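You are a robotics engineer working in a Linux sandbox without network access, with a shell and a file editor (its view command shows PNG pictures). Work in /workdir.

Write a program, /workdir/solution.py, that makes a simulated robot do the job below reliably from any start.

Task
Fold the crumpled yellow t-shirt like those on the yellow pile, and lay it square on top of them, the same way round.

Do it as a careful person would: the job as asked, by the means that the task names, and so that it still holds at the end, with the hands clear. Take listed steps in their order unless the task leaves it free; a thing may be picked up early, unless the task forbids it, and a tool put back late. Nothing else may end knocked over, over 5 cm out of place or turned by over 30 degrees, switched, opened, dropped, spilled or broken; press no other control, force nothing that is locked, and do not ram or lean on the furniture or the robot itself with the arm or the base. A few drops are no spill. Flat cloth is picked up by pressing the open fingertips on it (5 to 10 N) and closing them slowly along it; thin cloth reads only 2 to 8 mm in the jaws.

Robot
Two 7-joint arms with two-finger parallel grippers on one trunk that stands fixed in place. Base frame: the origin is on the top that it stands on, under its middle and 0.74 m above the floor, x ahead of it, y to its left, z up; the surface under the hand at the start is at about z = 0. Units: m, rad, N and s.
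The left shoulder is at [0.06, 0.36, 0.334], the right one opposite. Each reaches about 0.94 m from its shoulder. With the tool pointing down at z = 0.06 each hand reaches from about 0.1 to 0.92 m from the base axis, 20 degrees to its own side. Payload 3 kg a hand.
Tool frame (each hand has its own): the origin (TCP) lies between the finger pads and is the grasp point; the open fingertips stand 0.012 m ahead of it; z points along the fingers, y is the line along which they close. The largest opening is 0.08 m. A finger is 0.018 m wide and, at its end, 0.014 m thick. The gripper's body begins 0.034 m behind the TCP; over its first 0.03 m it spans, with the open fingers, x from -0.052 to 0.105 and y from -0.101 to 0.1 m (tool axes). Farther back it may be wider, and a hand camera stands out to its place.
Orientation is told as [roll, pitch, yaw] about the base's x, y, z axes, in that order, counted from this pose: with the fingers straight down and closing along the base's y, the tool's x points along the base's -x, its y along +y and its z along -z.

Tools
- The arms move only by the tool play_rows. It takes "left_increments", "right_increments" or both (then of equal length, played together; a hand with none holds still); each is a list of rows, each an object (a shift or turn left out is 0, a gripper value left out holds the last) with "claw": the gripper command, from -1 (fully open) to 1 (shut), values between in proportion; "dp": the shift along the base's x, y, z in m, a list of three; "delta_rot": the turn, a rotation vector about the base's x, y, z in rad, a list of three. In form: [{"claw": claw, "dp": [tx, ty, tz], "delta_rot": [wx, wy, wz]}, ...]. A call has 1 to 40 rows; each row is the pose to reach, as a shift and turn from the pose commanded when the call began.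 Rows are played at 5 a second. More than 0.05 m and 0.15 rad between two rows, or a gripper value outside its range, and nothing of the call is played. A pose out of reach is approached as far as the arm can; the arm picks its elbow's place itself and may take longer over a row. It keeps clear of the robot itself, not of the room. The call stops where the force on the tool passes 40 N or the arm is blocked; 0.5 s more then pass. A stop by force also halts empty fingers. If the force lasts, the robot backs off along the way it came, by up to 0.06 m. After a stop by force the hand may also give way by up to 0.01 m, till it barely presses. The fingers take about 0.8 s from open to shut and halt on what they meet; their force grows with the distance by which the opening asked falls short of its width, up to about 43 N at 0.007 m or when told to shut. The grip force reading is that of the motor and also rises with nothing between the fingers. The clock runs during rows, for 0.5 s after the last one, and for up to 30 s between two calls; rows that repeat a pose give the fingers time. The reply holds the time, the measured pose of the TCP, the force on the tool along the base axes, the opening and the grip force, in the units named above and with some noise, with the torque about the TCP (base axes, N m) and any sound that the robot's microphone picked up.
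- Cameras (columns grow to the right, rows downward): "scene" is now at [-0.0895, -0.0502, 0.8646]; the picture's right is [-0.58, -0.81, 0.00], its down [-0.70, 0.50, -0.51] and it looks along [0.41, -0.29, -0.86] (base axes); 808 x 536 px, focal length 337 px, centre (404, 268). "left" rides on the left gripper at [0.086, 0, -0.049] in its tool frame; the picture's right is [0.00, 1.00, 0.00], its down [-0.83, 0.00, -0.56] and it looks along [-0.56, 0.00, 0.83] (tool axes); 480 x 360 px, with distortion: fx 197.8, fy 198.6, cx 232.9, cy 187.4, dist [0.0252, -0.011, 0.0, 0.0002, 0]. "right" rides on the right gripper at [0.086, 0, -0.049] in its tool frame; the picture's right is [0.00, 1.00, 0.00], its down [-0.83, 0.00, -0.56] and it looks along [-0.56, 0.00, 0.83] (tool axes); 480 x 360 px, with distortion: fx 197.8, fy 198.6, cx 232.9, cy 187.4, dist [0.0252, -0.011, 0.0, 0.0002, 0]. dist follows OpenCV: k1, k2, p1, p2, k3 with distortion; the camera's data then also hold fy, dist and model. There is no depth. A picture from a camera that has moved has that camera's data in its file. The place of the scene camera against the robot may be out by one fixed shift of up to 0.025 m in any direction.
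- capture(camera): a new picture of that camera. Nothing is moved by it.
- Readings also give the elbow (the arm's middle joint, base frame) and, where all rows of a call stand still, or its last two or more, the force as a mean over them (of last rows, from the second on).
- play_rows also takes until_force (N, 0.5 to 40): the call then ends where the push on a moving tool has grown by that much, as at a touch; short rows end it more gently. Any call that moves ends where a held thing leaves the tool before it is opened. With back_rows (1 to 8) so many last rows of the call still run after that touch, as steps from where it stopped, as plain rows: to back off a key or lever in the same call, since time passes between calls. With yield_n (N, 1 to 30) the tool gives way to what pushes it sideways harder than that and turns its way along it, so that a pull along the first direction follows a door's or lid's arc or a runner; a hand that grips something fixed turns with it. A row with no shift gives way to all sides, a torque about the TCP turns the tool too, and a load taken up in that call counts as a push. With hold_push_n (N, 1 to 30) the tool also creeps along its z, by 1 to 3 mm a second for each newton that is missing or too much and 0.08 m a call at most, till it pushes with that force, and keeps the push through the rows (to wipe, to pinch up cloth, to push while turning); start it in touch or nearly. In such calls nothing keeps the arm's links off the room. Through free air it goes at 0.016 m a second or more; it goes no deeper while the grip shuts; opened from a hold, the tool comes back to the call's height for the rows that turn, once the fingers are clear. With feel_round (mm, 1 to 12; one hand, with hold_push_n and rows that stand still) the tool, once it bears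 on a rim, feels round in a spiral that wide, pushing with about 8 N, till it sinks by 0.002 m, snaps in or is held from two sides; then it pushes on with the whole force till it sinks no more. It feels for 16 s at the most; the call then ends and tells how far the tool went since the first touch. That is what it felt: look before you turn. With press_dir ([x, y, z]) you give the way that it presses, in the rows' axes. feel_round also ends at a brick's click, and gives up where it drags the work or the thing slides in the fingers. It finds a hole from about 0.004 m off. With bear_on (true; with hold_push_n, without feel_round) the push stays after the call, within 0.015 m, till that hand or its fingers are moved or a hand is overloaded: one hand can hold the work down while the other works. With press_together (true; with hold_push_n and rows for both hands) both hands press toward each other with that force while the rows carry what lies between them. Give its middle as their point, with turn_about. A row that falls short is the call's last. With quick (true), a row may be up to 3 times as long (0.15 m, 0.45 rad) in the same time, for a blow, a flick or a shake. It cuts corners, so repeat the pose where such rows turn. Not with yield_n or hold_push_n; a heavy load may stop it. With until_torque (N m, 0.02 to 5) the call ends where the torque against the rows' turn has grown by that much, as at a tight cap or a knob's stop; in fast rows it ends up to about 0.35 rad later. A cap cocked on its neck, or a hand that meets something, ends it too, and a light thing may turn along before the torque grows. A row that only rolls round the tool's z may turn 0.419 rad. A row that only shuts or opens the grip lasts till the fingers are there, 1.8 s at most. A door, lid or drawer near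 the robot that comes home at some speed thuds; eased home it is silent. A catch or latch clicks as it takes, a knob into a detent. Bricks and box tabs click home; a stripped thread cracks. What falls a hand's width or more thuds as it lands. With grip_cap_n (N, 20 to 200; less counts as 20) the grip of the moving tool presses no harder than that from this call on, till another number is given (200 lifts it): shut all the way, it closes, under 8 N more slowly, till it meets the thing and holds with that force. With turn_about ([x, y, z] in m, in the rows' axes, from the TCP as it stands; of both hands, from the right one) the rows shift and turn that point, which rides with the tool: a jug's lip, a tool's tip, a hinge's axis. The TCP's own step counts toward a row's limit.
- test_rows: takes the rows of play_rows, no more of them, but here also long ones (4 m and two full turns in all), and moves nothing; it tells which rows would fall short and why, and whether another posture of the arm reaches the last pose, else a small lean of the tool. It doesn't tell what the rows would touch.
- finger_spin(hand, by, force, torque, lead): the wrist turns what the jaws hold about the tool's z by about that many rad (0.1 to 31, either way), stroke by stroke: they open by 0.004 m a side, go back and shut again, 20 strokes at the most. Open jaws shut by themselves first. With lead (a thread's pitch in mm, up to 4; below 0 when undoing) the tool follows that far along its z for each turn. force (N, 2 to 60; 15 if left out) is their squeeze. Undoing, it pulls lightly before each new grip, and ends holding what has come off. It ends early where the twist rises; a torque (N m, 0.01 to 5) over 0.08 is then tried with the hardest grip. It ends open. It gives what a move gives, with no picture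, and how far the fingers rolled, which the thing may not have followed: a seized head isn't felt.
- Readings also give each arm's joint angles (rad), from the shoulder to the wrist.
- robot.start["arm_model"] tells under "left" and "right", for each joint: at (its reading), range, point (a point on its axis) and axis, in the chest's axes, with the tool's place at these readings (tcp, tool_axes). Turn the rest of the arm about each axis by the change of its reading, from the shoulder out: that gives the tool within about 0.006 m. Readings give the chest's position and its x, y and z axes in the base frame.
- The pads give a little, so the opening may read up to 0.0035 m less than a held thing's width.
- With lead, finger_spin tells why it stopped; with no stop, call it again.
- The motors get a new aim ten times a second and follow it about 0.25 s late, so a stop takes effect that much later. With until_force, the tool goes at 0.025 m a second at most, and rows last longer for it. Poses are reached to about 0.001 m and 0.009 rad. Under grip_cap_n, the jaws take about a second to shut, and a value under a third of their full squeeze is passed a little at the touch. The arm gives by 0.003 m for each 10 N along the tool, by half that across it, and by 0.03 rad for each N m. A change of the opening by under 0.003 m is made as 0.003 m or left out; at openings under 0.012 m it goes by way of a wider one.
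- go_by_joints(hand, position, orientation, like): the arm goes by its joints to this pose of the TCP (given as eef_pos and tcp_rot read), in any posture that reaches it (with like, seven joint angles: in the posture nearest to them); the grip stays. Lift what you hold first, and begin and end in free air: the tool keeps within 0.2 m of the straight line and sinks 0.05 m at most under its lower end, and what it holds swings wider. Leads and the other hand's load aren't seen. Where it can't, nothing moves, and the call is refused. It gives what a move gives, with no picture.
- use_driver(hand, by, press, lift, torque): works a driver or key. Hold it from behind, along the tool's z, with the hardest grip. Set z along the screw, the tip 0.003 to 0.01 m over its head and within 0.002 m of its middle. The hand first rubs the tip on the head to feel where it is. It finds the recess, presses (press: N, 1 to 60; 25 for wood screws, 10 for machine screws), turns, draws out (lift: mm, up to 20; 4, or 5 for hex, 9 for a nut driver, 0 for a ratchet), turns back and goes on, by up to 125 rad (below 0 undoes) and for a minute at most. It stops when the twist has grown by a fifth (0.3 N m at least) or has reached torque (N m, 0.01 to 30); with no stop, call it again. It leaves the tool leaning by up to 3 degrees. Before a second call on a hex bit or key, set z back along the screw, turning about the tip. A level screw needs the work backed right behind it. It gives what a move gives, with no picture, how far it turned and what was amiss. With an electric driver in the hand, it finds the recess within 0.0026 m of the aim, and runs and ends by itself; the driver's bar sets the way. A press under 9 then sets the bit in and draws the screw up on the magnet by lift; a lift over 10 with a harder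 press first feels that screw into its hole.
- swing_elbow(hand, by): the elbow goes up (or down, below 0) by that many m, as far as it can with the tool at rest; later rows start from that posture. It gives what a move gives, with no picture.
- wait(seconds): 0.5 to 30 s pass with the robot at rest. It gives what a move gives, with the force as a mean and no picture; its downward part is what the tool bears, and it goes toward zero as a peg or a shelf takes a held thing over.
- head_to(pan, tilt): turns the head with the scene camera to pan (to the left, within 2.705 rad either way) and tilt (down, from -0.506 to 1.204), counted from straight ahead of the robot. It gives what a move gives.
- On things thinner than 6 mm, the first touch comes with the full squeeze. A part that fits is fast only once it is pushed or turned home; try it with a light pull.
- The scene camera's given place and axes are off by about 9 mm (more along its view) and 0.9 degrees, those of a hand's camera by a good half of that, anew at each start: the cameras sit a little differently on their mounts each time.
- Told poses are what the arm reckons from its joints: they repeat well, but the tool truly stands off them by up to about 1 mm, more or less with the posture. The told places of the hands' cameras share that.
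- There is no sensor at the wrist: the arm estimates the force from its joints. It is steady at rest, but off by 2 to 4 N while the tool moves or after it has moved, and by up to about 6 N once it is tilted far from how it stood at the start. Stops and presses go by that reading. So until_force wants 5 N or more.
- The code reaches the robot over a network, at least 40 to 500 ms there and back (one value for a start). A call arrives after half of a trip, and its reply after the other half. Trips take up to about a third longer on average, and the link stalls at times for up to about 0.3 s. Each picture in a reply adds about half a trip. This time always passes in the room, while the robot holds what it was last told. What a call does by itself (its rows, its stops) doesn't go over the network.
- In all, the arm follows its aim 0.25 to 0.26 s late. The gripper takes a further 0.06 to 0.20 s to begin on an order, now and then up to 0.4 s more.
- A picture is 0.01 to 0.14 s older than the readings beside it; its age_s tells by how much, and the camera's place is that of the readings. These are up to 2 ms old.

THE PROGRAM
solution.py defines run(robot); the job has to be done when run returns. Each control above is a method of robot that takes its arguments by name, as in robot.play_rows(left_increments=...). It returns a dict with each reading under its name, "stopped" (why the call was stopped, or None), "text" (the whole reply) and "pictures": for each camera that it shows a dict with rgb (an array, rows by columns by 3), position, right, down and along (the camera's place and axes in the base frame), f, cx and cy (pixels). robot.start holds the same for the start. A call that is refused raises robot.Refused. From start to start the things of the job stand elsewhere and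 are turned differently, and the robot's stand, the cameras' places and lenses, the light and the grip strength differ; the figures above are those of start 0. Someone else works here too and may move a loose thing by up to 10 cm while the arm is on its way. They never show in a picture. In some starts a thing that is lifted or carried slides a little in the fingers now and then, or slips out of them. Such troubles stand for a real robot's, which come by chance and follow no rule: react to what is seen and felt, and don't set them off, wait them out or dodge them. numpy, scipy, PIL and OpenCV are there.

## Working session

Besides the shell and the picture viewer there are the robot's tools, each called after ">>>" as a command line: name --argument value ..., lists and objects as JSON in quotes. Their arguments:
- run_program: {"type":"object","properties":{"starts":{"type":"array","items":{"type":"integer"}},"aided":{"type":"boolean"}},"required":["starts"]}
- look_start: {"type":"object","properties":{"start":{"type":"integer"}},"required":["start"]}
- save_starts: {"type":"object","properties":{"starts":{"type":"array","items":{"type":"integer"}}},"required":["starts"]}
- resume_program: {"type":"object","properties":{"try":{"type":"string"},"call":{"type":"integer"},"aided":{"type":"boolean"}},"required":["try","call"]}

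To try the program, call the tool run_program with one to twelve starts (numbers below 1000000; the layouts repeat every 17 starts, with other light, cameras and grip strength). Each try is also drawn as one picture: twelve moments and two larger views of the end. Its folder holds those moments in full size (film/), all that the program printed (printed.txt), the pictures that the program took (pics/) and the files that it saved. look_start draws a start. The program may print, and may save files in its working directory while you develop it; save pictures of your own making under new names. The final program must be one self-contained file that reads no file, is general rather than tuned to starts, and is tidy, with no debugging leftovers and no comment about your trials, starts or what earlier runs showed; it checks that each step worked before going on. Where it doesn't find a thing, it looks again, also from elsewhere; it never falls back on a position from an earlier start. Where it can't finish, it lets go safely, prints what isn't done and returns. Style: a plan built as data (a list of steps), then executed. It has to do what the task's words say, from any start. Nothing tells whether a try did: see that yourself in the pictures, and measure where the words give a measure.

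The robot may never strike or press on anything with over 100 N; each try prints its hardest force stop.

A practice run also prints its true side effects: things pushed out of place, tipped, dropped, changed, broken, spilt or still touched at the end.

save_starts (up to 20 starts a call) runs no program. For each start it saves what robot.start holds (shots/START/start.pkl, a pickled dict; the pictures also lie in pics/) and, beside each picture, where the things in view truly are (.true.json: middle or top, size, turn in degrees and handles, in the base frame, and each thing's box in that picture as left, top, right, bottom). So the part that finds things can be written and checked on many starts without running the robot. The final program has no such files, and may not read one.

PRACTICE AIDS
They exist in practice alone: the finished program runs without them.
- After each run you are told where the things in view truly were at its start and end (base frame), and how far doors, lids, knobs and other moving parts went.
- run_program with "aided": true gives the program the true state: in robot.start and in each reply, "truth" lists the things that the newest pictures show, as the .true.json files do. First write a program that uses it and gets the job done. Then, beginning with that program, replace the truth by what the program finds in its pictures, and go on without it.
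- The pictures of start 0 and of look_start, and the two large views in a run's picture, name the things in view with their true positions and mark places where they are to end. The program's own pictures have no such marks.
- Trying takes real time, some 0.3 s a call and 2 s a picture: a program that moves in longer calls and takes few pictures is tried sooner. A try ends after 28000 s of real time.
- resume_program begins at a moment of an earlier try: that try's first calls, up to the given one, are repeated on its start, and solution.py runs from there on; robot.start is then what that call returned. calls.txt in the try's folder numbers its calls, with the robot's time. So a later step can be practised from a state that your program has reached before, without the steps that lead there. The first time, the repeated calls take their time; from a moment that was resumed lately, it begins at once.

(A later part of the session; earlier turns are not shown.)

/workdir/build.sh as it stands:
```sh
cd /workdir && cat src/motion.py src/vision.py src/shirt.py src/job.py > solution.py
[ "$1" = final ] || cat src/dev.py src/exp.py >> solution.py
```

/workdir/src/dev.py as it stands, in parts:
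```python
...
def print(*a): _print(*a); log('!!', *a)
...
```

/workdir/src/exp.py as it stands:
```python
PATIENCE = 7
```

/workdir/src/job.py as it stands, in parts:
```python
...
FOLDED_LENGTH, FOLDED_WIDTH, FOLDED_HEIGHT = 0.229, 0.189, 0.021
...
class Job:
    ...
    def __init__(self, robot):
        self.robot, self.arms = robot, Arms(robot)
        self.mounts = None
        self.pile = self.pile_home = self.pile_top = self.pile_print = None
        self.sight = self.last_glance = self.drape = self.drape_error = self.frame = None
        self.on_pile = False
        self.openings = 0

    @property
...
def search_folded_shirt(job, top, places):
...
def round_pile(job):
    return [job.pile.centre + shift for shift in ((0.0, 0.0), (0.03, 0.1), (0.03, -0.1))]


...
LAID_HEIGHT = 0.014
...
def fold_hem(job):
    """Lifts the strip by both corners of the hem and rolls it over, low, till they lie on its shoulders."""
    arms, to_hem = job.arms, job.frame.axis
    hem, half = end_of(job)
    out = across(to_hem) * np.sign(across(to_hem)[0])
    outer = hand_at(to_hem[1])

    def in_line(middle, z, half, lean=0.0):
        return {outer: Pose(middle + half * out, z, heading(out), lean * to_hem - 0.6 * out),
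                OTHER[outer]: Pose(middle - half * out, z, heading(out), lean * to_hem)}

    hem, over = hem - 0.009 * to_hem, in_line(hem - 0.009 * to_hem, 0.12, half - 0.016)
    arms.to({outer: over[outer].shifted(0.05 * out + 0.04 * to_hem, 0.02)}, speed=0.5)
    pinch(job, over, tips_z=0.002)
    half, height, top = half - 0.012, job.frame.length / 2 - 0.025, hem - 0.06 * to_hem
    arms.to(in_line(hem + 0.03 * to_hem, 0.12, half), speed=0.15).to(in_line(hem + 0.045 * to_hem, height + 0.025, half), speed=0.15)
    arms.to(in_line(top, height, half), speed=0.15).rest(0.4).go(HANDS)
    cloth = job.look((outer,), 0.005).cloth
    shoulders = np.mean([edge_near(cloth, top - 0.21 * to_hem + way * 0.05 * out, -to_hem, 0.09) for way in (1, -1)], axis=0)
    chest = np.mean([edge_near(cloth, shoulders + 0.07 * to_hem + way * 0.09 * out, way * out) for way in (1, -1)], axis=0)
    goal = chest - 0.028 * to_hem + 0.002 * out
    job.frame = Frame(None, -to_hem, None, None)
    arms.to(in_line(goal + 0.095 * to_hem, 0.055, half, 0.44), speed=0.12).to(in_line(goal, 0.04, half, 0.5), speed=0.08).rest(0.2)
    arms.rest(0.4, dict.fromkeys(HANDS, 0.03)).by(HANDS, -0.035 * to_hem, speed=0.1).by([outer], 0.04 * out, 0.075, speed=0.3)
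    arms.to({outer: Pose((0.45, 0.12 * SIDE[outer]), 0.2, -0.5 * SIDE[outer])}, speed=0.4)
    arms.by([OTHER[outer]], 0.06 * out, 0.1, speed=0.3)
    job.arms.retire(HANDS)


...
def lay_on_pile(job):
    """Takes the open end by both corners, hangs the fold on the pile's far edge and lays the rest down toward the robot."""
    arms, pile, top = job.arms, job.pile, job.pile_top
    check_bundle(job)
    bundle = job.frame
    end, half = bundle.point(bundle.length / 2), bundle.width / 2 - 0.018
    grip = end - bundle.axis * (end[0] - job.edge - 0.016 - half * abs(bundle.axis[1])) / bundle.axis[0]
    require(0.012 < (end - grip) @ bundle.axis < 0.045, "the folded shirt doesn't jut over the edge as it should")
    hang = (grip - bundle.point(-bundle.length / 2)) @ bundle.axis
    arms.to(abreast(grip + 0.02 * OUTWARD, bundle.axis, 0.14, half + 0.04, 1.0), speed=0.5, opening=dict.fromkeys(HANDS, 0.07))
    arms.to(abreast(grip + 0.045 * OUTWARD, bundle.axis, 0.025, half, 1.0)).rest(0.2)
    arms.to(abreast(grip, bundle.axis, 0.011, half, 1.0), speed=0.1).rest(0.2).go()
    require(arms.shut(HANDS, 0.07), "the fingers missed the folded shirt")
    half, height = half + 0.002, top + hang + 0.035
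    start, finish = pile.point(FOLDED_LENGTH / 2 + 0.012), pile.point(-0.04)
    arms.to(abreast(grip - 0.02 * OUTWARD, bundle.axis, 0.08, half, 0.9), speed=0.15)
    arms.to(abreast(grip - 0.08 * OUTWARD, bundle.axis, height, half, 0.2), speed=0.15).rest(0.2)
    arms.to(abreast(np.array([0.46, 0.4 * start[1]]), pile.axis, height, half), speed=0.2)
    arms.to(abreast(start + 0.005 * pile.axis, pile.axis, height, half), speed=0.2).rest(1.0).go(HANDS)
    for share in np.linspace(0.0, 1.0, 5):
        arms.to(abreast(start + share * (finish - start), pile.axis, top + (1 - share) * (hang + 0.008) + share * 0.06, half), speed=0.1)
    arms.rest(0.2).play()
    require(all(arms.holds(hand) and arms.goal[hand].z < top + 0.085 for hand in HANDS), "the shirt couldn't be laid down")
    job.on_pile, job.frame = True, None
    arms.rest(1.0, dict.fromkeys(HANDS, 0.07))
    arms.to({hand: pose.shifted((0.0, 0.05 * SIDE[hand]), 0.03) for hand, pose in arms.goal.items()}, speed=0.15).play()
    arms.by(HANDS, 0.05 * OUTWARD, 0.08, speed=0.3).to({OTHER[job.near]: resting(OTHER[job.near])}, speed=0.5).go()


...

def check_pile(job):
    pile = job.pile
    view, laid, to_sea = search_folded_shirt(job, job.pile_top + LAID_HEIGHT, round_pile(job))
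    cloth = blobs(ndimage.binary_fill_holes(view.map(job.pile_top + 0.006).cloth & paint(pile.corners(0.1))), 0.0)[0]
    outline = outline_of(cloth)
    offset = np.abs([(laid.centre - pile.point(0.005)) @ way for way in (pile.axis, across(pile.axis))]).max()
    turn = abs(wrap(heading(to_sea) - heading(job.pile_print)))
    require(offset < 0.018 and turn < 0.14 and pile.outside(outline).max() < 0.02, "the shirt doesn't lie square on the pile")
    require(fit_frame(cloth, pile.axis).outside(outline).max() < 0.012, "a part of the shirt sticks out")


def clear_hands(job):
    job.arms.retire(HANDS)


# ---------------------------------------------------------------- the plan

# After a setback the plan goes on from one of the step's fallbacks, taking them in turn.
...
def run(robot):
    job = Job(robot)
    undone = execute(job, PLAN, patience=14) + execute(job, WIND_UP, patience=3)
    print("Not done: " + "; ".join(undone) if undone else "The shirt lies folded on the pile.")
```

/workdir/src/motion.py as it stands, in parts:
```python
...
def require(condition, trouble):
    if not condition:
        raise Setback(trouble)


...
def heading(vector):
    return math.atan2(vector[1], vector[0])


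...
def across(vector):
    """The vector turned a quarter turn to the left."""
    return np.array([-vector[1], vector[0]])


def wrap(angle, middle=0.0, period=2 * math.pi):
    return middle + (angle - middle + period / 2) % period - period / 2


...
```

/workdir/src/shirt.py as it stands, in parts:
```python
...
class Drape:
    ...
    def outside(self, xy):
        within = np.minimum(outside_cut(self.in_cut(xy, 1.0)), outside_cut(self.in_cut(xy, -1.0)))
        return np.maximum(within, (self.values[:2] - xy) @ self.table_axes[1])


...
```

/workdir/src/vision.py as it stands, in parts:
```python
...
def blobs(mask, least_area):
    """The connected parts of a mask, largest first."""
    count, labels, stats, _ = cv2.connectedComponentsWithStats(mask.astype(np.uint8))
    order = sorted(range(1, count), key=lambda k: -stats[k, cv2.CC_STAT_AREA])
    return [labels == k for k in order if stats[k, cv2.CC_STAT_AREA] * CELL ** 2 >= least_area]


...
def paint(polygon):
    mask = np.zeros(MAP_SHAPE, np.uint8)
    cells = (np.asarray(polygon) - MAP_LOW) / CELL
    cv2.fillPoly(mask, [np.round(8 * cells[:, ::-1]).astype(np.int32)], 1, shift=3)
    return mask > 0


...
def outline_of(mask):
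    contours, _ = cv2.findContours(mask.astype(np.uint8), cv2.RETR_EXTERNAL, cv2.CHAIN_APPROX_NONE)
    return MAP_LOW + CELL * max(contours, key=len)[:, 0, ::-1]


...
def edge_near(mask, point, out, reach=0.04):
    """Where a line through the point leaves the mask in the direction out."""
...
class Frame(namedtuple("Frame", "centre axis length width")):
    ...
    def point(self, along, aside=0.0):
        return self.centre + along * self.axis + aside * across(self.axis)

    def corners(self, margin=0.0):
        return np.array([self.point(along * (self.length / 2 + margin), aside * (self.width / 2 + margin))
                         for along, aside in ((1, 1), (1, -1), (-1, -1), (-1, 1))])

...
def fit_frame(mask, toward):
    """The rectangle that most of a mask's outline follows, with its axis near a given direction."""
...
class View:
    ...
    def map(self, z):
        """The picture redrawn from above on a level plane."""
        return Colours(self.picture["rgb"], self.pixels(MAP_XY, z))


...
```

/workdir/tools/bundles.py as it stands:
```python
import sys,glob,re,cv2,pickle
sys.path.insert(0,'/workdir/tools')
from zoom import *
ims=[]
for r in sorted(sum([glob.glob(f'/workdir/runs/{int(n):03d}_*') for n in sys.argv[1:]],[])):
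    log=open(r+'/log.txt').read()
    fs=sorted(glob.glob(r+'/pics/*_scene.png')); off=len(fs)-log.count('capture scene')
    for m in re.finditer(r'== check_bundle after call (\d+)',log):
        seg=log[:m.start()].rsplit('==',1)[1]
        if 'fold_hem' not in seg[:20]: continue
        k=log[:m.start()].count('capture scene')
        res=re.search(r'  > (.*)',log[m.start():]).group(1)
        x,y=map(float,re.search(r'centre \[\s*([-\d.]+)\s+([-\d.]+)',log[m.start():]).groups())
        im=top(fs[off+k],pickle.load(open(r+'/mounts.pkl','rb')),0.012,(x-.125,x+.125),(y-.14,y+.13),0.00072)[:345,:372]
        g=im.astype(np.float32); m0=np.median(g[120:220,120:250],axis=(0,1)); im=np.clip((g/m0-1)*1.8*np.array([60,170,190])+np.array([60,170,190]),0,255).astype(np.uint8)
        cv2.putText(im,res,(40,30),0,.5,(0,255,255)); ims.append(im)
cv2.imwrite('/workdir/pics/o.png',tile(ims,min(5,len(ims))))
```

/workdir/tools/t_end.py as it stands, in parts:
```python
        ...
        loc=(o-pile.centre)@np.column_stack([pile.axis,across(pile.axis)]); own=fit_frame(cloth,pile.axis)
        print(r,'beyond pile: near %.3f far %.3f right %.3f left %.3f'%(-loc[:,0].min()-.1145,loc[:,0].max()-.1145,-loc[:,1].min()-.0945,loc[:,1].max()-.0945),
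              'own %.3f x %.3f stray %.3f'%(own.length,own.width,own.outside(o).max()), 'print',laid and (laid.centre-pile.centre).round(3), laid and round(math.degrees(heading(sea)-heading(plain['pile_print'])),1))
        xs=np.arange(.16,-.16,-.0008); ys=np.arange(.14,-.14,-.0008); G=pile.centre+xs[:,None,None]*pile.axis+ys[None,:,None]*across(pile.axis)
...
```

View /workdir/pics/o.png

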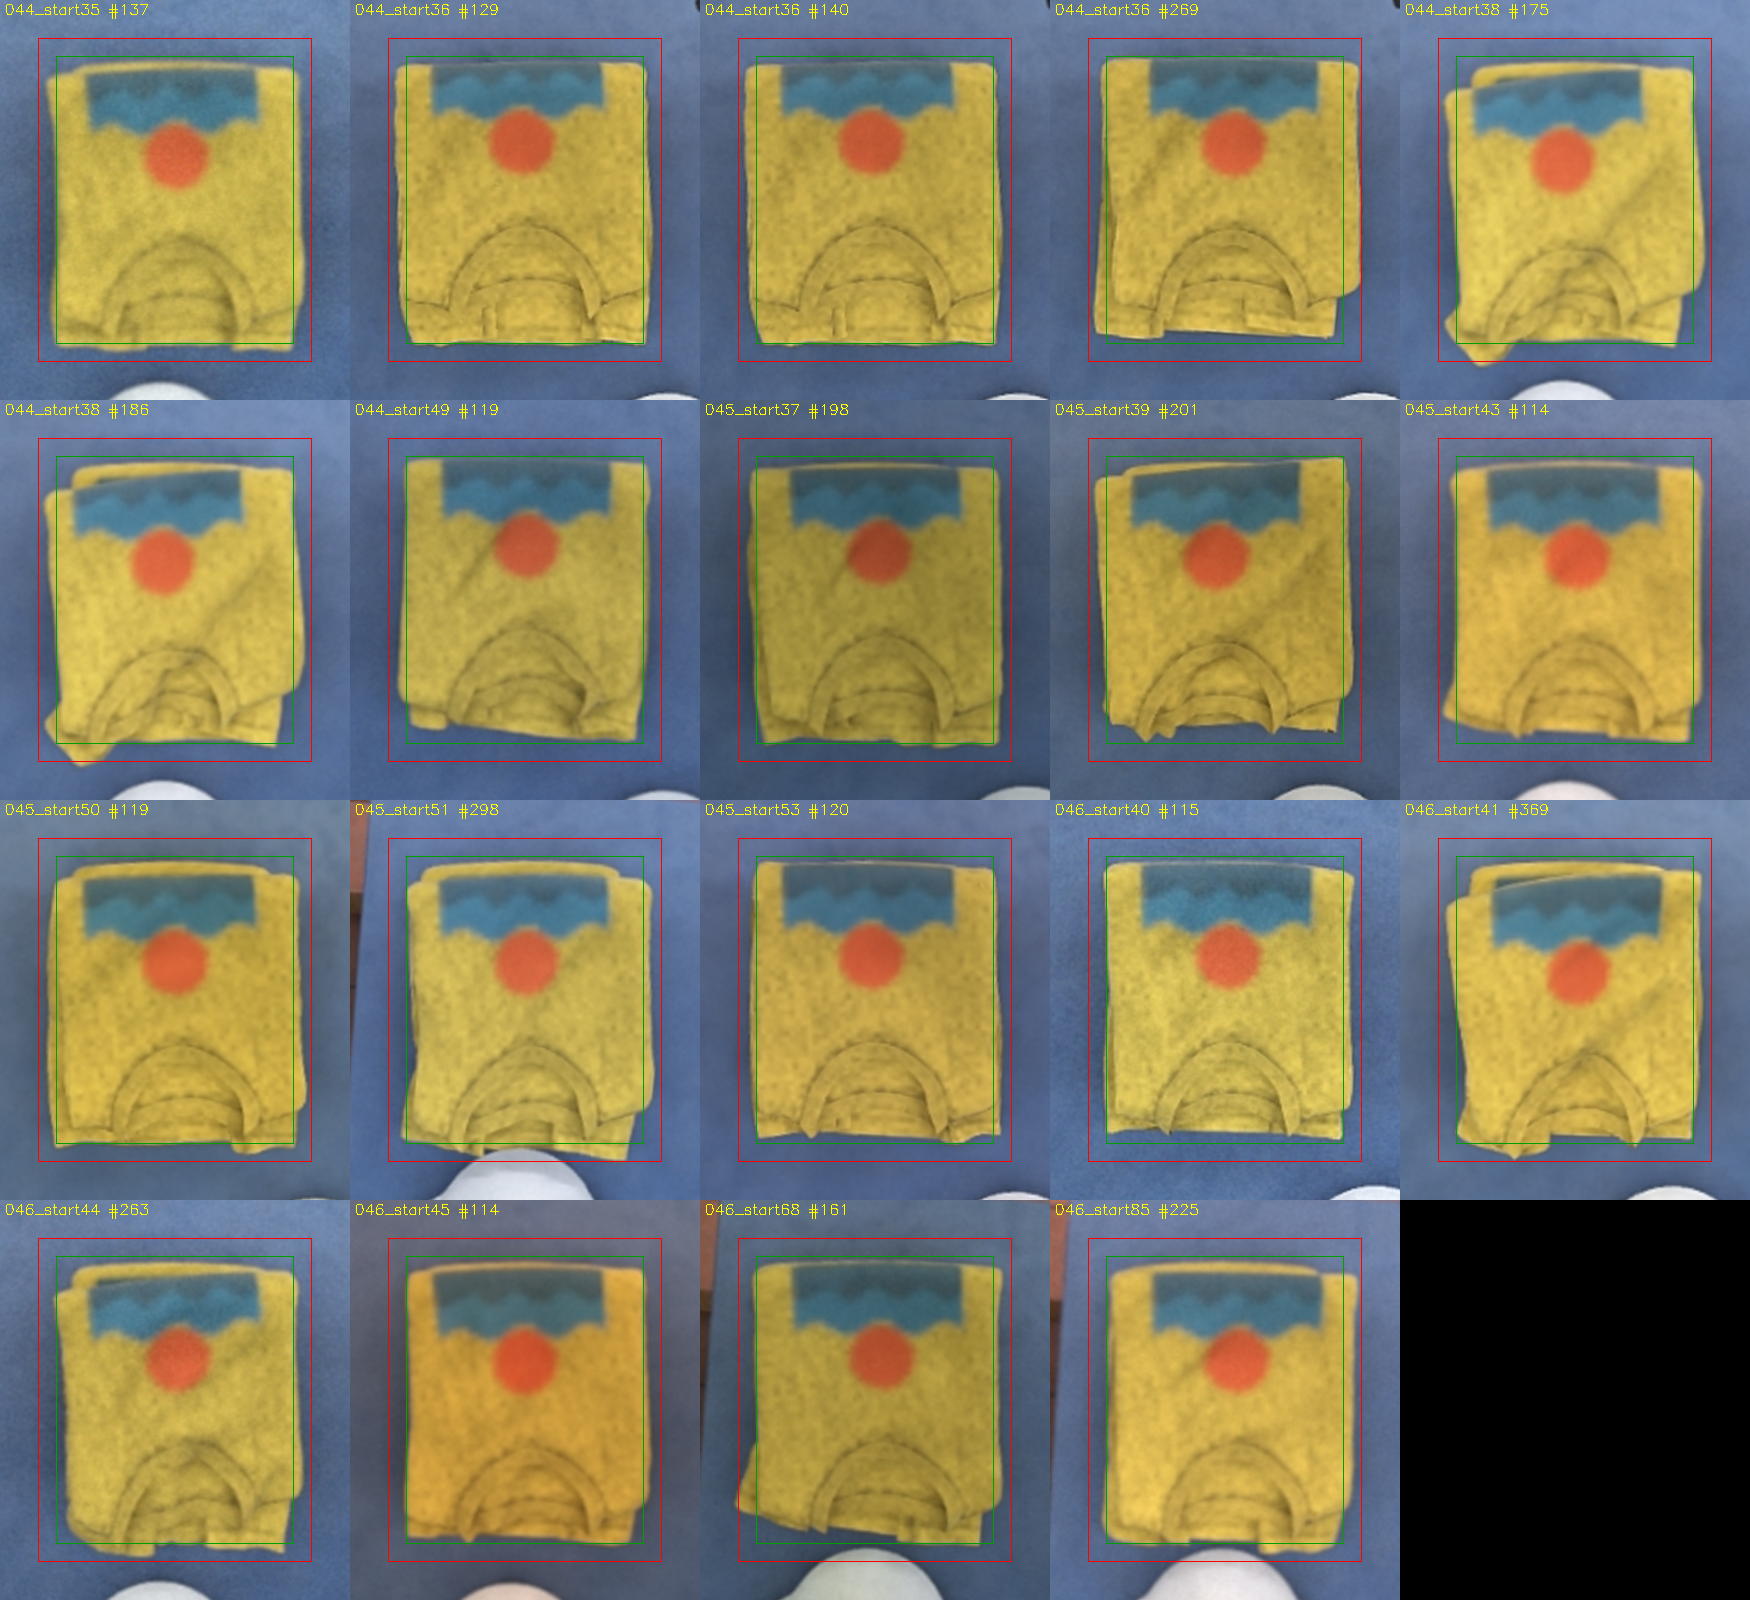

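```bash
cd /workdir && python3 - <<'E'
s=open('src/job.py').read()
a=s.index("def check_pile(job):"); b=s.index("def clear_hands")
s=s[:a]+'''def check_pile(job):
    """Measures the laid shirt against the pile; the first two lays have to keep a margin to the limits."""
    pile, margin = job.pile, 0.005 if job.lays < 3 else 0.0
    view, laid, to_sea = search_folded_shirt(job, job.pile_top + LAID_HEIGHT, round_pile(job))
    colours = view.map(job.pile_top + 0.006)
    cloth = blobs(ndimage.binary_fill_holes(colours.cloth & paint(pile.corners(0.1))), 0.0)[0]
    outline, sea = outline_of(cloth), blobs(colours.sea & cloth, 0.002)
    offset = np.abs([(laid.centre - pile.point(0.005)) @ way for way in (pile.axis, across(pile.axis))]).max()
    turn = abs(wrap(heading(to_sea) - heading(job.pile_print)))
    require(sea and offset < 0.023 - margin and turn < 0.14 and pile.outside(outline).max() < 0.02 - margin,
            "the shirt doesn't lie square on the pile")
    fold = [edge_near(sea[0], laid.point(0.09, aside), pile.axis) for aside in (0.05, -0.05)]
    require(np.max((pile.point(FOLDED_LENGTH / 2) - fold) @ pile.axis) < 0.026 - margin, "the fold stops short of the pile's edge")
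    require(fit_frame(cloth, pile.axis).outside(outline).max() < 0.015 - margin, "a part of the shirt sticks out")


'''+s[b:]
s=s.replace("        self.openings = 0\n","        self.openings = self.lays = 0\n")
s=s.replace("    job.on_pile, job.frame = True, None\n","    job.on_pile, job.frame, job.lays = True, None, job.lays + 1\n")
s=s.replace("patience=14","patience=22")
open('src/job.py','w').write(s)
t=open('tools/t_end.py').read()
t=t.replace("        print(r,'beyond","        sm=blobs(m.sea&cloth,0.002)[0]; fold=[edge_near(sm,laid.point(0.09,a),pile.axis) for a in (.05,-.05)]; sh=((pile.point(FOLDED_LENGTH/2)-fold)@pile.axis).round(3)\n        print(r,'short',sh,'beyond")
open('tools/t_end.py','w').write(t)
E
python3 tools/t_end.py $(cd runs; ls -d 044_* 045_* 046_*) | cut -c1-170
```

```text
044_start35 short [0.017 0.014] beyond pile: near 0.005 far -0.005 right 0.008 left 0.006 own 0.224 x 0.196 stray 0.004 print [ 0.006 -0.001] 2.2
044_start36 short [0.009 0.007] beyond pile: near 0.002 far -0.005 right 0.006 left 0.010 own 0.222 x 0.201 stray 0.002 print [0.019 0.004] 2.7
044_start36 short [0.01  0.007] beyond pile: near 0.002 far -0.005 right 0.006 left 0.010 own 0.222 x 0.201 stray 0.002 print [0.018 0.004] 2.4
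044_start36 short [0.005 0.006] beyond pile: near -0.004 far -0.002 right 0.013 left 0.010 own 0.218 x 0.206 stray 0.004 print [ 0.018 -0.005] -1.6
044_start38 short [0.026 0.012] beyond pile: near 0.016 far -0.006 right 0.007 left 0.010 own 0.221 x 0.196 stray 0.015 print [0.003 0.009] 1.3
044_start38 short [0.027 0.014] beyond pile: near 0.016 far -0.006 right 0.007 left 0.010 own 0.221 x 0.196 stray 0.015 print [0.002 0.009] 1.5
044_start49 short [0.005 0.007] beyond pile: near -0.004 far -0.003 right 0.004 left 0.007 own 0.216 x 0.194 stray 0.002 print [0.015 0.001] -0.8
045_start37 short [0.013 0.014] beyond pile: near 0.002 far -0.005 right 0.007 left 0.007 own 0.217 x 0.199 stray 0.005 print [ 0.011 -0.003] 3.5
045_start39 short [0.017 0.008] beyond pile: near -0.003 far -0.001 right 0.008 left 0.010 own 0.211 x 0.200 stray 0.007 print [0.007 0.007] -4.4
045_start43 short [0.013 0.012] beyond pile: near -0.002 far -0.010 right 0.006 left 0.009 own 0.210 x 0.195 stray 0.006 print [ 0.006 -0.001] 0.9
045_start50 short [0.021 0.019] beyond pile: near 0.006 far -0.004 right 0.009 left 0.008 own 0.224 x 0.200 stray 0.006 print [0.003 0.   ] 4.8
045_start51 short [0.02  0.019] beyond pile: near 0.013 far -0.003 right 0.007 left 0.003 own 0.229 x 0.191 stray 0.007 print [ 0.002 -0.001] 1.4
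045_start53 short [0.008 0.011] beyond pile: near -0.002 far -0.005 right 0.006 left 0.006 own 0.215 x 0.197 stray 0.005 print [0.007 0.004] 1.2
046_start40 short [0.008 0.01 ] beyond pile: near -0.005 far -0.005 right 0.008 left 0.002 own 0.211 x 0.195 stray 0.004 print [ 0.007 -0.002] -0.0
046_start41 short [0.027 0.019] beyond pile: near 0.010 far -0.004 right 0.006 left 0.008 own 0.221 x 0.194 stray 0.012 print [-0.009 -0.005] 0.8
046_start44 short [0.026 0.017] beyond pile: near 0.009 far -0.005 right 0.007 left 0.001 own 0.226 x 0.186 stray 0.005 print [ 0.004 -0.003] 3.1
046_start45 short [0.016 0.015] beyond pile: near -0.001 far -0.007 right 0.005 left 0.002 own 0.214 x 0.191 stray 0.004 print [0.003 0.   ] 4.5
046_start68 short [0.009 0.009] beyond pile: near 0.001 far -0.005 right 0.006 left 0.016 own 0.214 x 0.196 stray 0.011 print [ 0.005 -0.005] 2.6
046_start85 short [0.016 0.018] beyond pile: near 0.007 far -0.004 right 0.010 left 0.002 own 0.223 x 0.195 stray 0.005 print [ 0.004 -0.009] 0.3
```

```bash
cd /workdir && python3 - <<'E'
s=open('src/job.py').read()
s=s.replace("pile.point(FOLDED_LENGTH / 2 + 0.012), pile.point(-0.04)","pile.point(FOLDED_LENGTH / 2 + 0.015), pile.point(-0.037)")
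s=s.replace("laid.centre - pile.point(0.005)","laid.centre - pile.point(0.008)")
s=s.replace("@ pile.axis) < 0.026 - margin","@ pile.axis) < 0.028 - margin")
open('src/job.py','w').write(s)
E
echo "PATIENCE = 9" > src/exp.py; sh build.sh; python3 -m pyflakes solution.py 2>/dev/null | head; python3 -c "import ast;ast.parse(open('solution.py').read())"
```

```text
(no output)
```

>>> run_program --starts '[47,48,102,52,70,54]'

```text
start 47: the program ran to its end; ended at 845 s after 318 calls; force stops 5, the hardest at 40 N; side effects: none; picture: runs/083_start47/film.png
truly, at the start (base frame, m): yellow t-shirt middle [0.19, 0.012, 0.026], its own corners (two of the hem, then the upper outer ends) [[0.173, 0.02, 0.001], [0.202, -0.041, 0.001], [0.22, -0.078, 0.005], [0.131, 0.091, 0.001]], the middle of its top edge [0.18, -0.103, 0.001], 24% lying open; folded yellow t-shirt middle [0.305, 0.355, 0.031], turned 91.0 degrees
truly, at the end (base frame, m): yellow t-shirt middle [0.314, 0.35, 0.054], its own corners (two of the hem, then the upper outer ends) [[0.207, 0.307, 0.052], [0.2, 0.38, 0.053], [0.284, 0.292, 0.052], [0.295, 0.4, 0.063]], the middle of its top edge [0.212, 0.361, 0.049], 26% lying open; folded yellow t-shirt middle [0.307, 0.356, 0.031], turned 92.0 degrees; folded yellow t-shirt middle [0.297, 0.352, 0.01], turned 89.0 degrees
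Couldn't check the pile: a part of the shirt sticks out
Couldn't check the pile: a part of the shirt sticks out
Couldn't open the shirt out: the shoulders don't come free
undone []

start 48: the program ran to its end; ended at 623 s after 251 calls; force stops 3, the hardest at 40 N; side effects: none; picture: runs/083_start48/film.png
truly, at the start (base frame, m): yellow t-shirt middle [0.222, 0.037, 0.026], its own corners (two of the hem, then the upper outer ends) [[0.204, 0.042, 0.001], [0.241, -0.013, 0.001], [0.264, -0.048, 0.005], [0.152, 0.107, 0.001]], the middle of its top edge [0.228, -0.078, 0.001], 24% lying open; folded yellow t-shirt middle [0.305, 0.455, 0.031], turned 91.0 degrees; folded yellow t-shirt middle [0.295, 0.451, 0.01], turned 89.0 degrees
truly, at the end (base frame, m): yellow t-shirt middle [0.322, 0.456, 0.053], its own corners (two of the hem, then the upper outer ends) [[0.232, 0.409, 0.057], [0.223, 0.49, 0.054], [0.298, 0.41, 0.05], [0.295, 0.504, 0.055]], the middle of its top edge [0.217, 0.447, 0.046], 29% lying open; folded yellow t-shirt middle [0.305, 0.455, 0.031], turned 91.0 degrees; folded yellow t-shirt middle [0.295, 0.451, 0.01], turned 89.0 degrees
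Couldn't check the pile: a part of the shirt sticks out
Couldn't check the pile: a part of the shirt sticks out
undone []

start 102: the program ran to its end; ended at 313 s after 136 calls; force stops 2, the hardest at 40 N; side effects: none; picture: runs/083_start102/film.png
truly, at the start (base frame, m): yellow t-shirt middle [0.245, -0.162, 0.026], its own corners (two of the hem, then the upper outer ends) [[0.227, -0.155, 0.001], [0.26, -0.213, 0.001], [0.281, -0.25, 0.005], [0.181, -0.087, 0.001]], the middle of its top edge [0.243, -0.277, 0.001], 24% lying open
truly, at the end (base frame, m): yellow t-shirt middle [0.277, 0.197, 0.053], its own corners (two of the hem, then the upper outer ends) [[0.163, 0.164, 0.052], [0.171, 0.215, 0.056], [0.256, 0.133, 0.055], [0.256, 0.241, 0.055]], the middle of its top edge [0.177, 0.195, 0.056], 27% lying open; folded yellow t-shirt middle [0.272, 0.204, 0.031], turned 92.0 degrees; folded yellow t-shirt middle [0.26, 0.204, 0.01], turned 88.0 degrees
undone []

start 52: the program ran to its end; ended at 288 s after 119 calls; force stops 3, the hardest at 40 N; side effects: none; picture: runs/083_start52/film.png
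truly, at the start (base frame, m): yellow t-shirt middle [0.228, -0.074, 0.026], its own corners (two of the hem, then the upper outer ends) [[0.211, -0.066, 0.001], [0.237, -0.127, 0.001], [0.255, -0.165, 0.005], [0.172, 0.007, 0.001]], the middle of its top edge [0.214, -0.188, 0.001], 24% lying open
truly, at the end (base frame, m): yellow t-shirt middle [0.317, 0.351, 0.054], its own corners (two of the hem, then the upper outer ends) [[0.209, 0.317, 0.049], [0.195, 0.396, 0.063], [0.316, 0.304, 0.049], [0.303, 0.4, 0.058]], the middle of its top edge [0.219, 0.355, 0.047], 28% lying open; folded yellow t-shirt middle [0.304, 0.355, 0.031], turned 91.0 degrees; folded yellow t-shirt middle [0.294, 0.351, 0.01], turned 89.0 degrees
undone []

start 70: the program ran to its end; ended at 361 s after 140 calls; force stops 2, the hardest at 40 N; side effects: none; picture: runs/083_start70/film.png
truly, at the start (base frame, m): yellow t-shirt middle [0.286, 0.191, 0.026], its own corners (two of the hem, then the upper outer ends) [[0.269, 0.198, 0.001], [0.299, 0.139, 0.001], [0.318, 0.101, 0.005], [0.225, 0.268, 0.001]], the middle of its top edge [0.279, 0.076, 0.001], 24% lying open; folded yellow t-shirt middle [0.305, 0.605, 0.031], turned 91.0 degrees; folded yellow t-shirt middle [0.295, 0.601, 0.01], turned 89.0 degrees
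truly, at the end (base frame, m): yellow t-shirt middle [0.322, 0.613, 0.054], its own corners (two of the hem, then the upper outer ends) [[0.227, 0.565, 0.054], [0.222, 0.653, 0.052], [0.297, 0.571, 0.047], [0.299, 0.655, 0.059]], the middle of its top edge [0.221, 0.606, 0.049], 28% lying open; folded yellow t-shirt middle [0.31, 0.612, 0.031], turned 90.0 degrees; folded yellow t-shirt middle [0.3, 0.609, 0.01], turned 87.0 degrees
Couldn't check the pile: a part of the shirt sticks out
undone []

start 54: the program ran to its end; ended at 636 s after 220 calls; force stops 7, the hardest at 40 N; side effects: none; picture: runs/083_start54/film.png
truly, at the start (base frame, m): yellow t-shirt middle [0.182, 0.085, 0.026], its own corners (two of the hem, then the upper outer ends) [[0.163, 0.086, 0.001], [0.213, 0.041, 0.001], [0.245, 0.014, 0.005], [0.097, 0.135, 0.001]], the middle of its top edge [0.218, -0.024, 0.001], 24% lying open; folded yellow t-shirt middle [0.305, 0.505, 0.031], turned 91.0 degrees; folded yellow t-shirt middle [0.295, 0.501, 0.01], turned 89.0 degrees
truly, at the end (base frame, m): yellow t-shirt middle [0.319, 0.506, 0.053], its own corners (two of the hem, then the upper outer ends) [[0.212, 0.46, 0.052], [0.208, 0.542, 0.051], [0.303, 0.46, 0.05], [0.299, 0.554, 0.056]], the middle of its top edge [0.218, 0.504, 0.048], 28% lying open; folded yellow t-shirt middle [0.305, 0.505, 0.031], turned 91.0 degrees; folded yellow t-shirt middle [0.295, 0.501, 0.01], turned 89.0 degrees
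Couldn't fold in the first side: the first fold doesn't come out straight
undone []
```

```bash
cd /workdir; python3 tools/t_end.py $(cd runs; ls -d 083_*) | cut -c1-170; cp pics/o.png pics/a.png; python3 tools/bundles.py 83; cp pics/o.png pics/b.png
```

```text
083_start102 short [0.017 0.011] beyond pile: near 0.001 far -0.005 right 0.008 left -0.005 own 0.217 x 0.186 stray 0.006 print [ 0.002 -0.003] 4.9
083_start47 short [0.009 0.006] beyond pile: near -0.007 far -0.001 right 0.005 left 0.007 own 0.207 x 0.194 stray 0.011 print [ 0.008 -0.003] -2.1
083_start47 short [0.009 0.005] beyond pile: near -0.007 far -0.001 right 0.005 left 0.007 own 0.208 x 0.194 stray 0.010 print [ 0.008 -0.003] -2.3
083_start47 short [0.015 0.015] beyond pile: near -0.004 far -0.007 right 0.004 left 0.002 own 0.209 x 0.187 stray 0.006 print [0.    0.002] -2.9
083_start48 short [0.002 0.003] beyond pile: near -0.011 far 0.009 right 0.009 left 0.008 own 0.216 x 0.197 stray 0.011 print [0.01  0.002] 1.0
083_start48 short [0.002 0.002] beyond pile: near -0.011 far 0.009 right 0.009 left 0.008 own 0.216 x 0.198 stray 0.011 print [0.011 0.002] 0.9
083_start48 short [0.009 0.008] beyond pile: near -0.007 far 0.007 right 0.010 left 0.010 own 0.215 x 0.202 stray 0.010 print [ 0.004 -0.001] 2.4
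083_start52 short [0.014 0.003] beyond pile: near -0.001 far 0.003 right 0.005 left 0.006 own 0.213 x 0.192 stray 0.009 print [ 0.013 -0.001] -0.7
083_start54 short [0.004 0.005] beyond pile: near -0.009 far 0.000 right 0.002 left 0.008 own 0.212 x 0.193 stray 0.007 print [0.01  0.001] -0.6
083_start70 short [0.009 0.008] beyond pile: near -0.007 far 0.002 right 0.005 left 0.010 own 0.211 x 0.199 stray 0.011 print [ 0.005 -0.005] 1.1
083_start70 short [0.009 0.008] beyond pile: near -0.009 far 0.002 right 0.005 left 0.010 own 0.211 x 0.199 stray 0.009 print [ 0.005 -0.005] 1.0
```

View /workdir/pics/a.png

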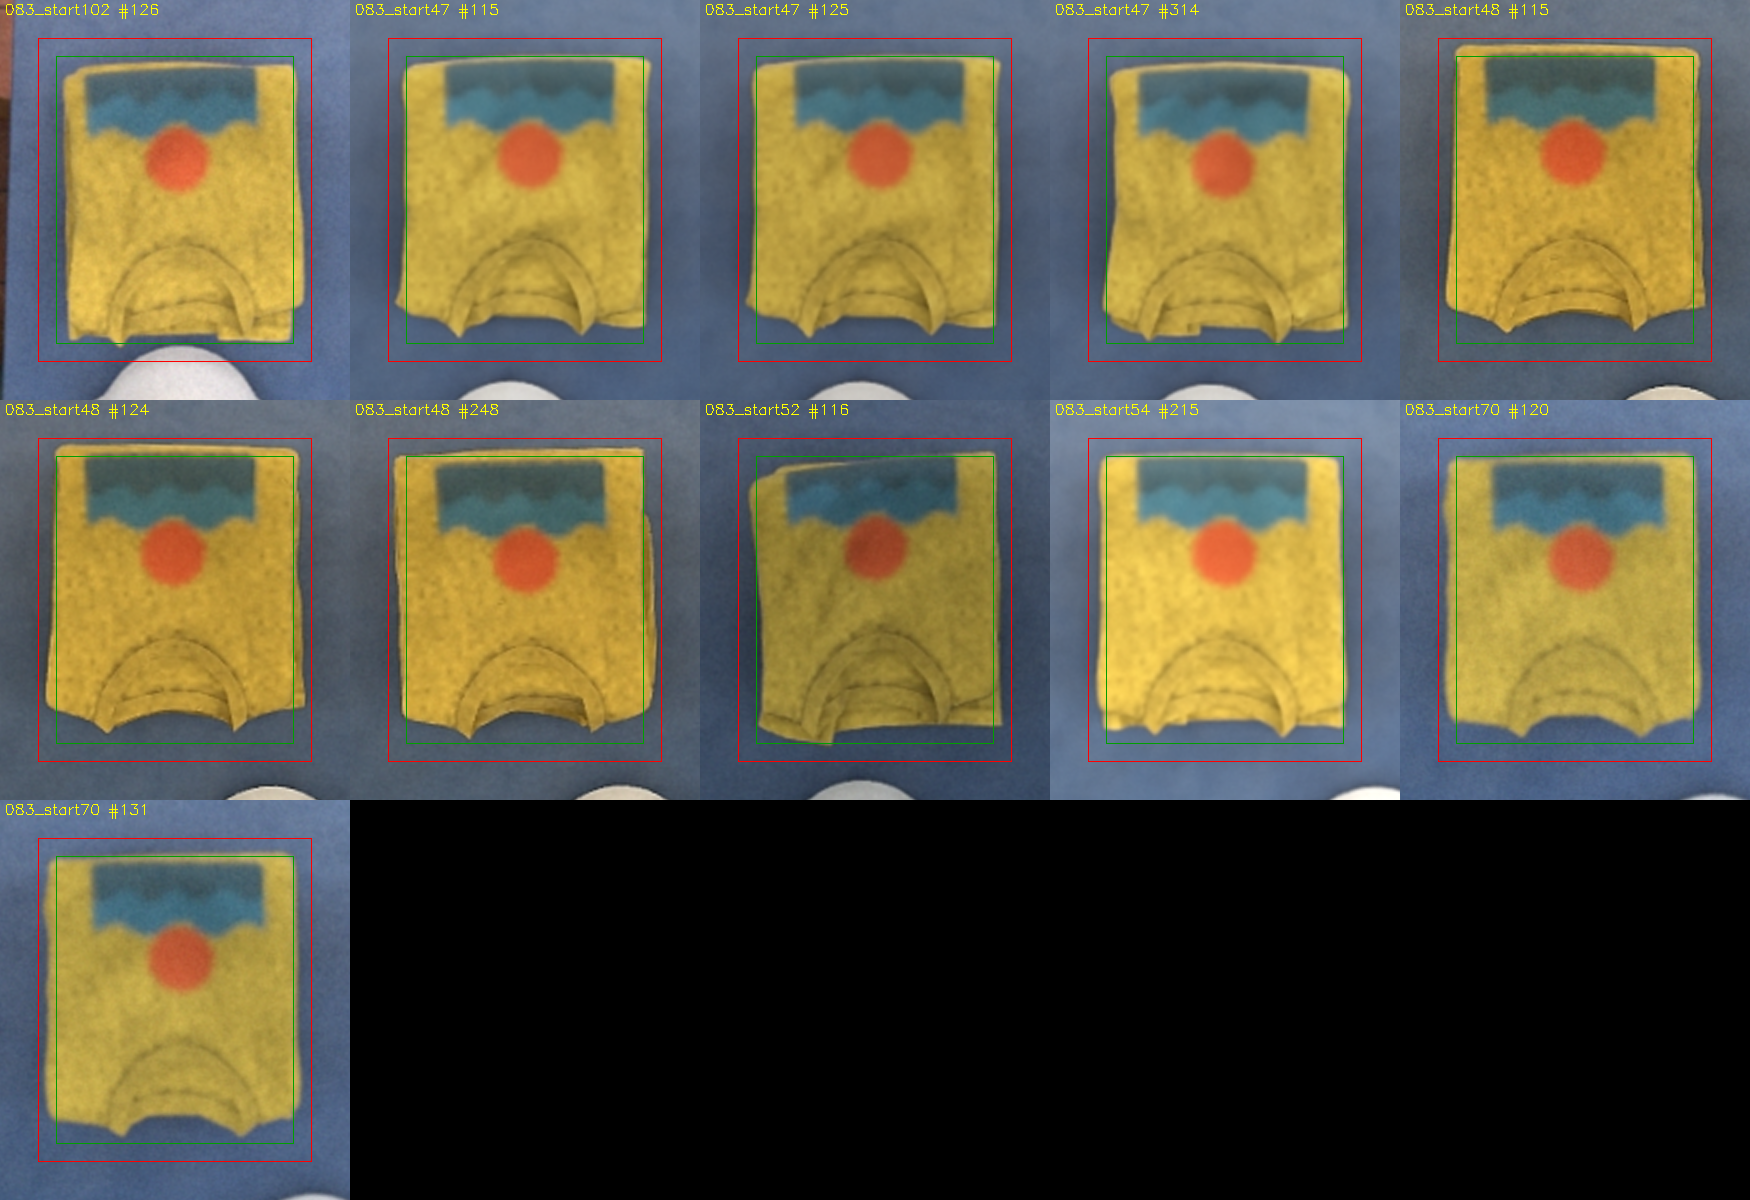

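View /workdir/pics/b.png

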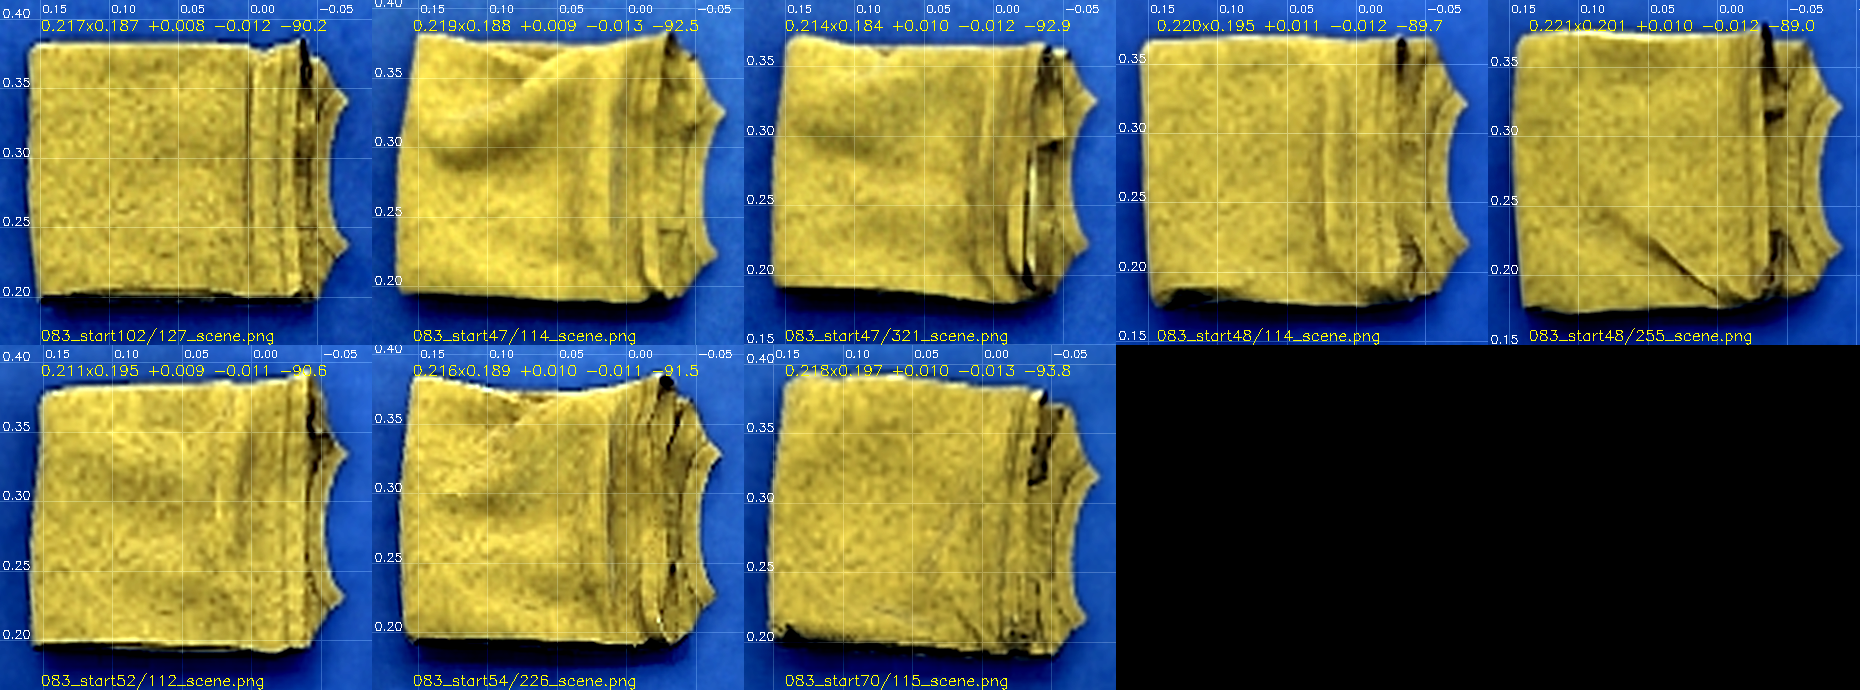

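```bash
cd /workdir && python3 - <<'E'
s=open('src/job.py').read()
s=s.replace("pile.point(FOLDED_LENGTH / 2 + 0.015), pile.point(-0.037)","pile.point(FOLDED_LENGTH / 2 + 0.011), pile.point(-0.041)")
s=s.replace("laid.centre - pile.point(0.008)","laid.centre - pile.point(0.005)")
s=s.replace("goal = chest - 0.028 * to_hem","goal = chest - 0.031 * to_hem")
s=s.replace('''    require(fit_frame(cloth, pile.axis).outside(outline).max() < 0.015 - margin, "a part of the shirt sticks out")
''','''    beside_collar = outline[np.abs((outline - laid.centre) @ across(pile.axis)) > 0.07]
    require(fit_frame(cloth, pile.axis).outside(beside_collar).max() < 0.015 - margin, "a part of the shirt sticks out")
''')
open('src/job.py','w').write(s)
t=open('tools/t_end.py').read()
t=t.replace("own.outside(o).max())","own.outside(o[np.abs((o-laid.centre)@across(pile.axis))>.07]).max())")
open('tools/t_end.py','w').write(t)
E
python3 tools/t_end.py $(cd runs; ls -d 044_* 045_* 046_* 083_*) | awk '{print $1, $(NF-5), $(NF-4), $(NF-6)}' | tr '\n' ';'; echo; cat runs/0{37,44,45,46,83}_*/printed.txt | grep "^Couldn" | sort | uniq -c | sort -rn
```

```text
044_start35 0.004 print stray;044_start36 stray 0.002 0.201;044_start36 stray 0.002 0.201;044_start36 0.004 print stray;044_start38 stray 0.012 0.196;044_start38 stray 0.012 0.196;044_start49 stray 0.002 0.194;045_start37 0.003 print stray;045_start39 stray 0.004 0.200;045_start43 0.006 print stray;045_start50 0.005 print stray;045_start51 0.007 print stray;045_start53 stray 0.005 0.197;046_start40 0.004 print stray;046_start41 stray 0.006 0.194;046_start44 0.005 print stray;046_start45 0.004 print stray;046_start68 0.011 print stray;046_start85 0.002 print stray;083_start102 0.004 print stray;083_start47 0.004 print stray;083_start47 0.004 print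 stray;083_start47 stray 0.006 0.187;083_start48 stray 0.005 0.197;083_start48 stray 0.005 0.198;083_start48 0.003 print stray;083_start52 0.004 print stray;083_start54 stray 0.003 0.193;083_start70 0.003 print stray;083_start70 0.003 print stray;
     10 Couldn't fold in the first side: the shirt doesn't lie open at a fold line
      9 Couldn't fold in the first side: the first fold doesn't come out straight
      7 Couldn't clear the hands: the left hand fell short
      7 Couldn't check the pile: a part of the shirt sticks out
      6 Couldn't open the shirt out: the shoulders don't come free
      4 Couldn't put the pile back in its place: the pile doesn't go where it is pushed
      4 Couldn't put the pile back in its place: the left hand fell short
      3 Couldn't make room beside the pile: the left hand fell short
      3 Couldn't fold in the first side: the shirt doesn't lie flat
      2 Couldn't open the shirt out: a hand fell short
      2 Couldn't check the pile: the shirt doesn't lie square on the pile
      2 Couldn't check the folded shirt: the folded shirt isn't square
      1 Couldn't open the shirt out: the shirt has been moved
      1 Couldn't open the shirt out: the fingers missed the cloth
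      1 Couldn't open the shirt out: stopped in row 27 (right hand): the held thing left the tool; the commanded pose is now the measured one
      1 Couldn't open the shirt out: stopped in row 2 (right hand): the force on the tool passed its limit at 40 N (the readings are from after the stop); the commanded pose is now the measured one
      1 Couldn't fold the hem up to the shoulders: stopped in row 9 (left hand): the arm was blocked (arm near the other arm); the commanded pose is now the measured one
      1 Couldn't fold the hem up to the shoulders: a hand fell short
      1 Couldn't fold in the first side: an edge of the shirt isn't where it should be
      1 Couldn't check the side folds: the shirt has come unfolded
```

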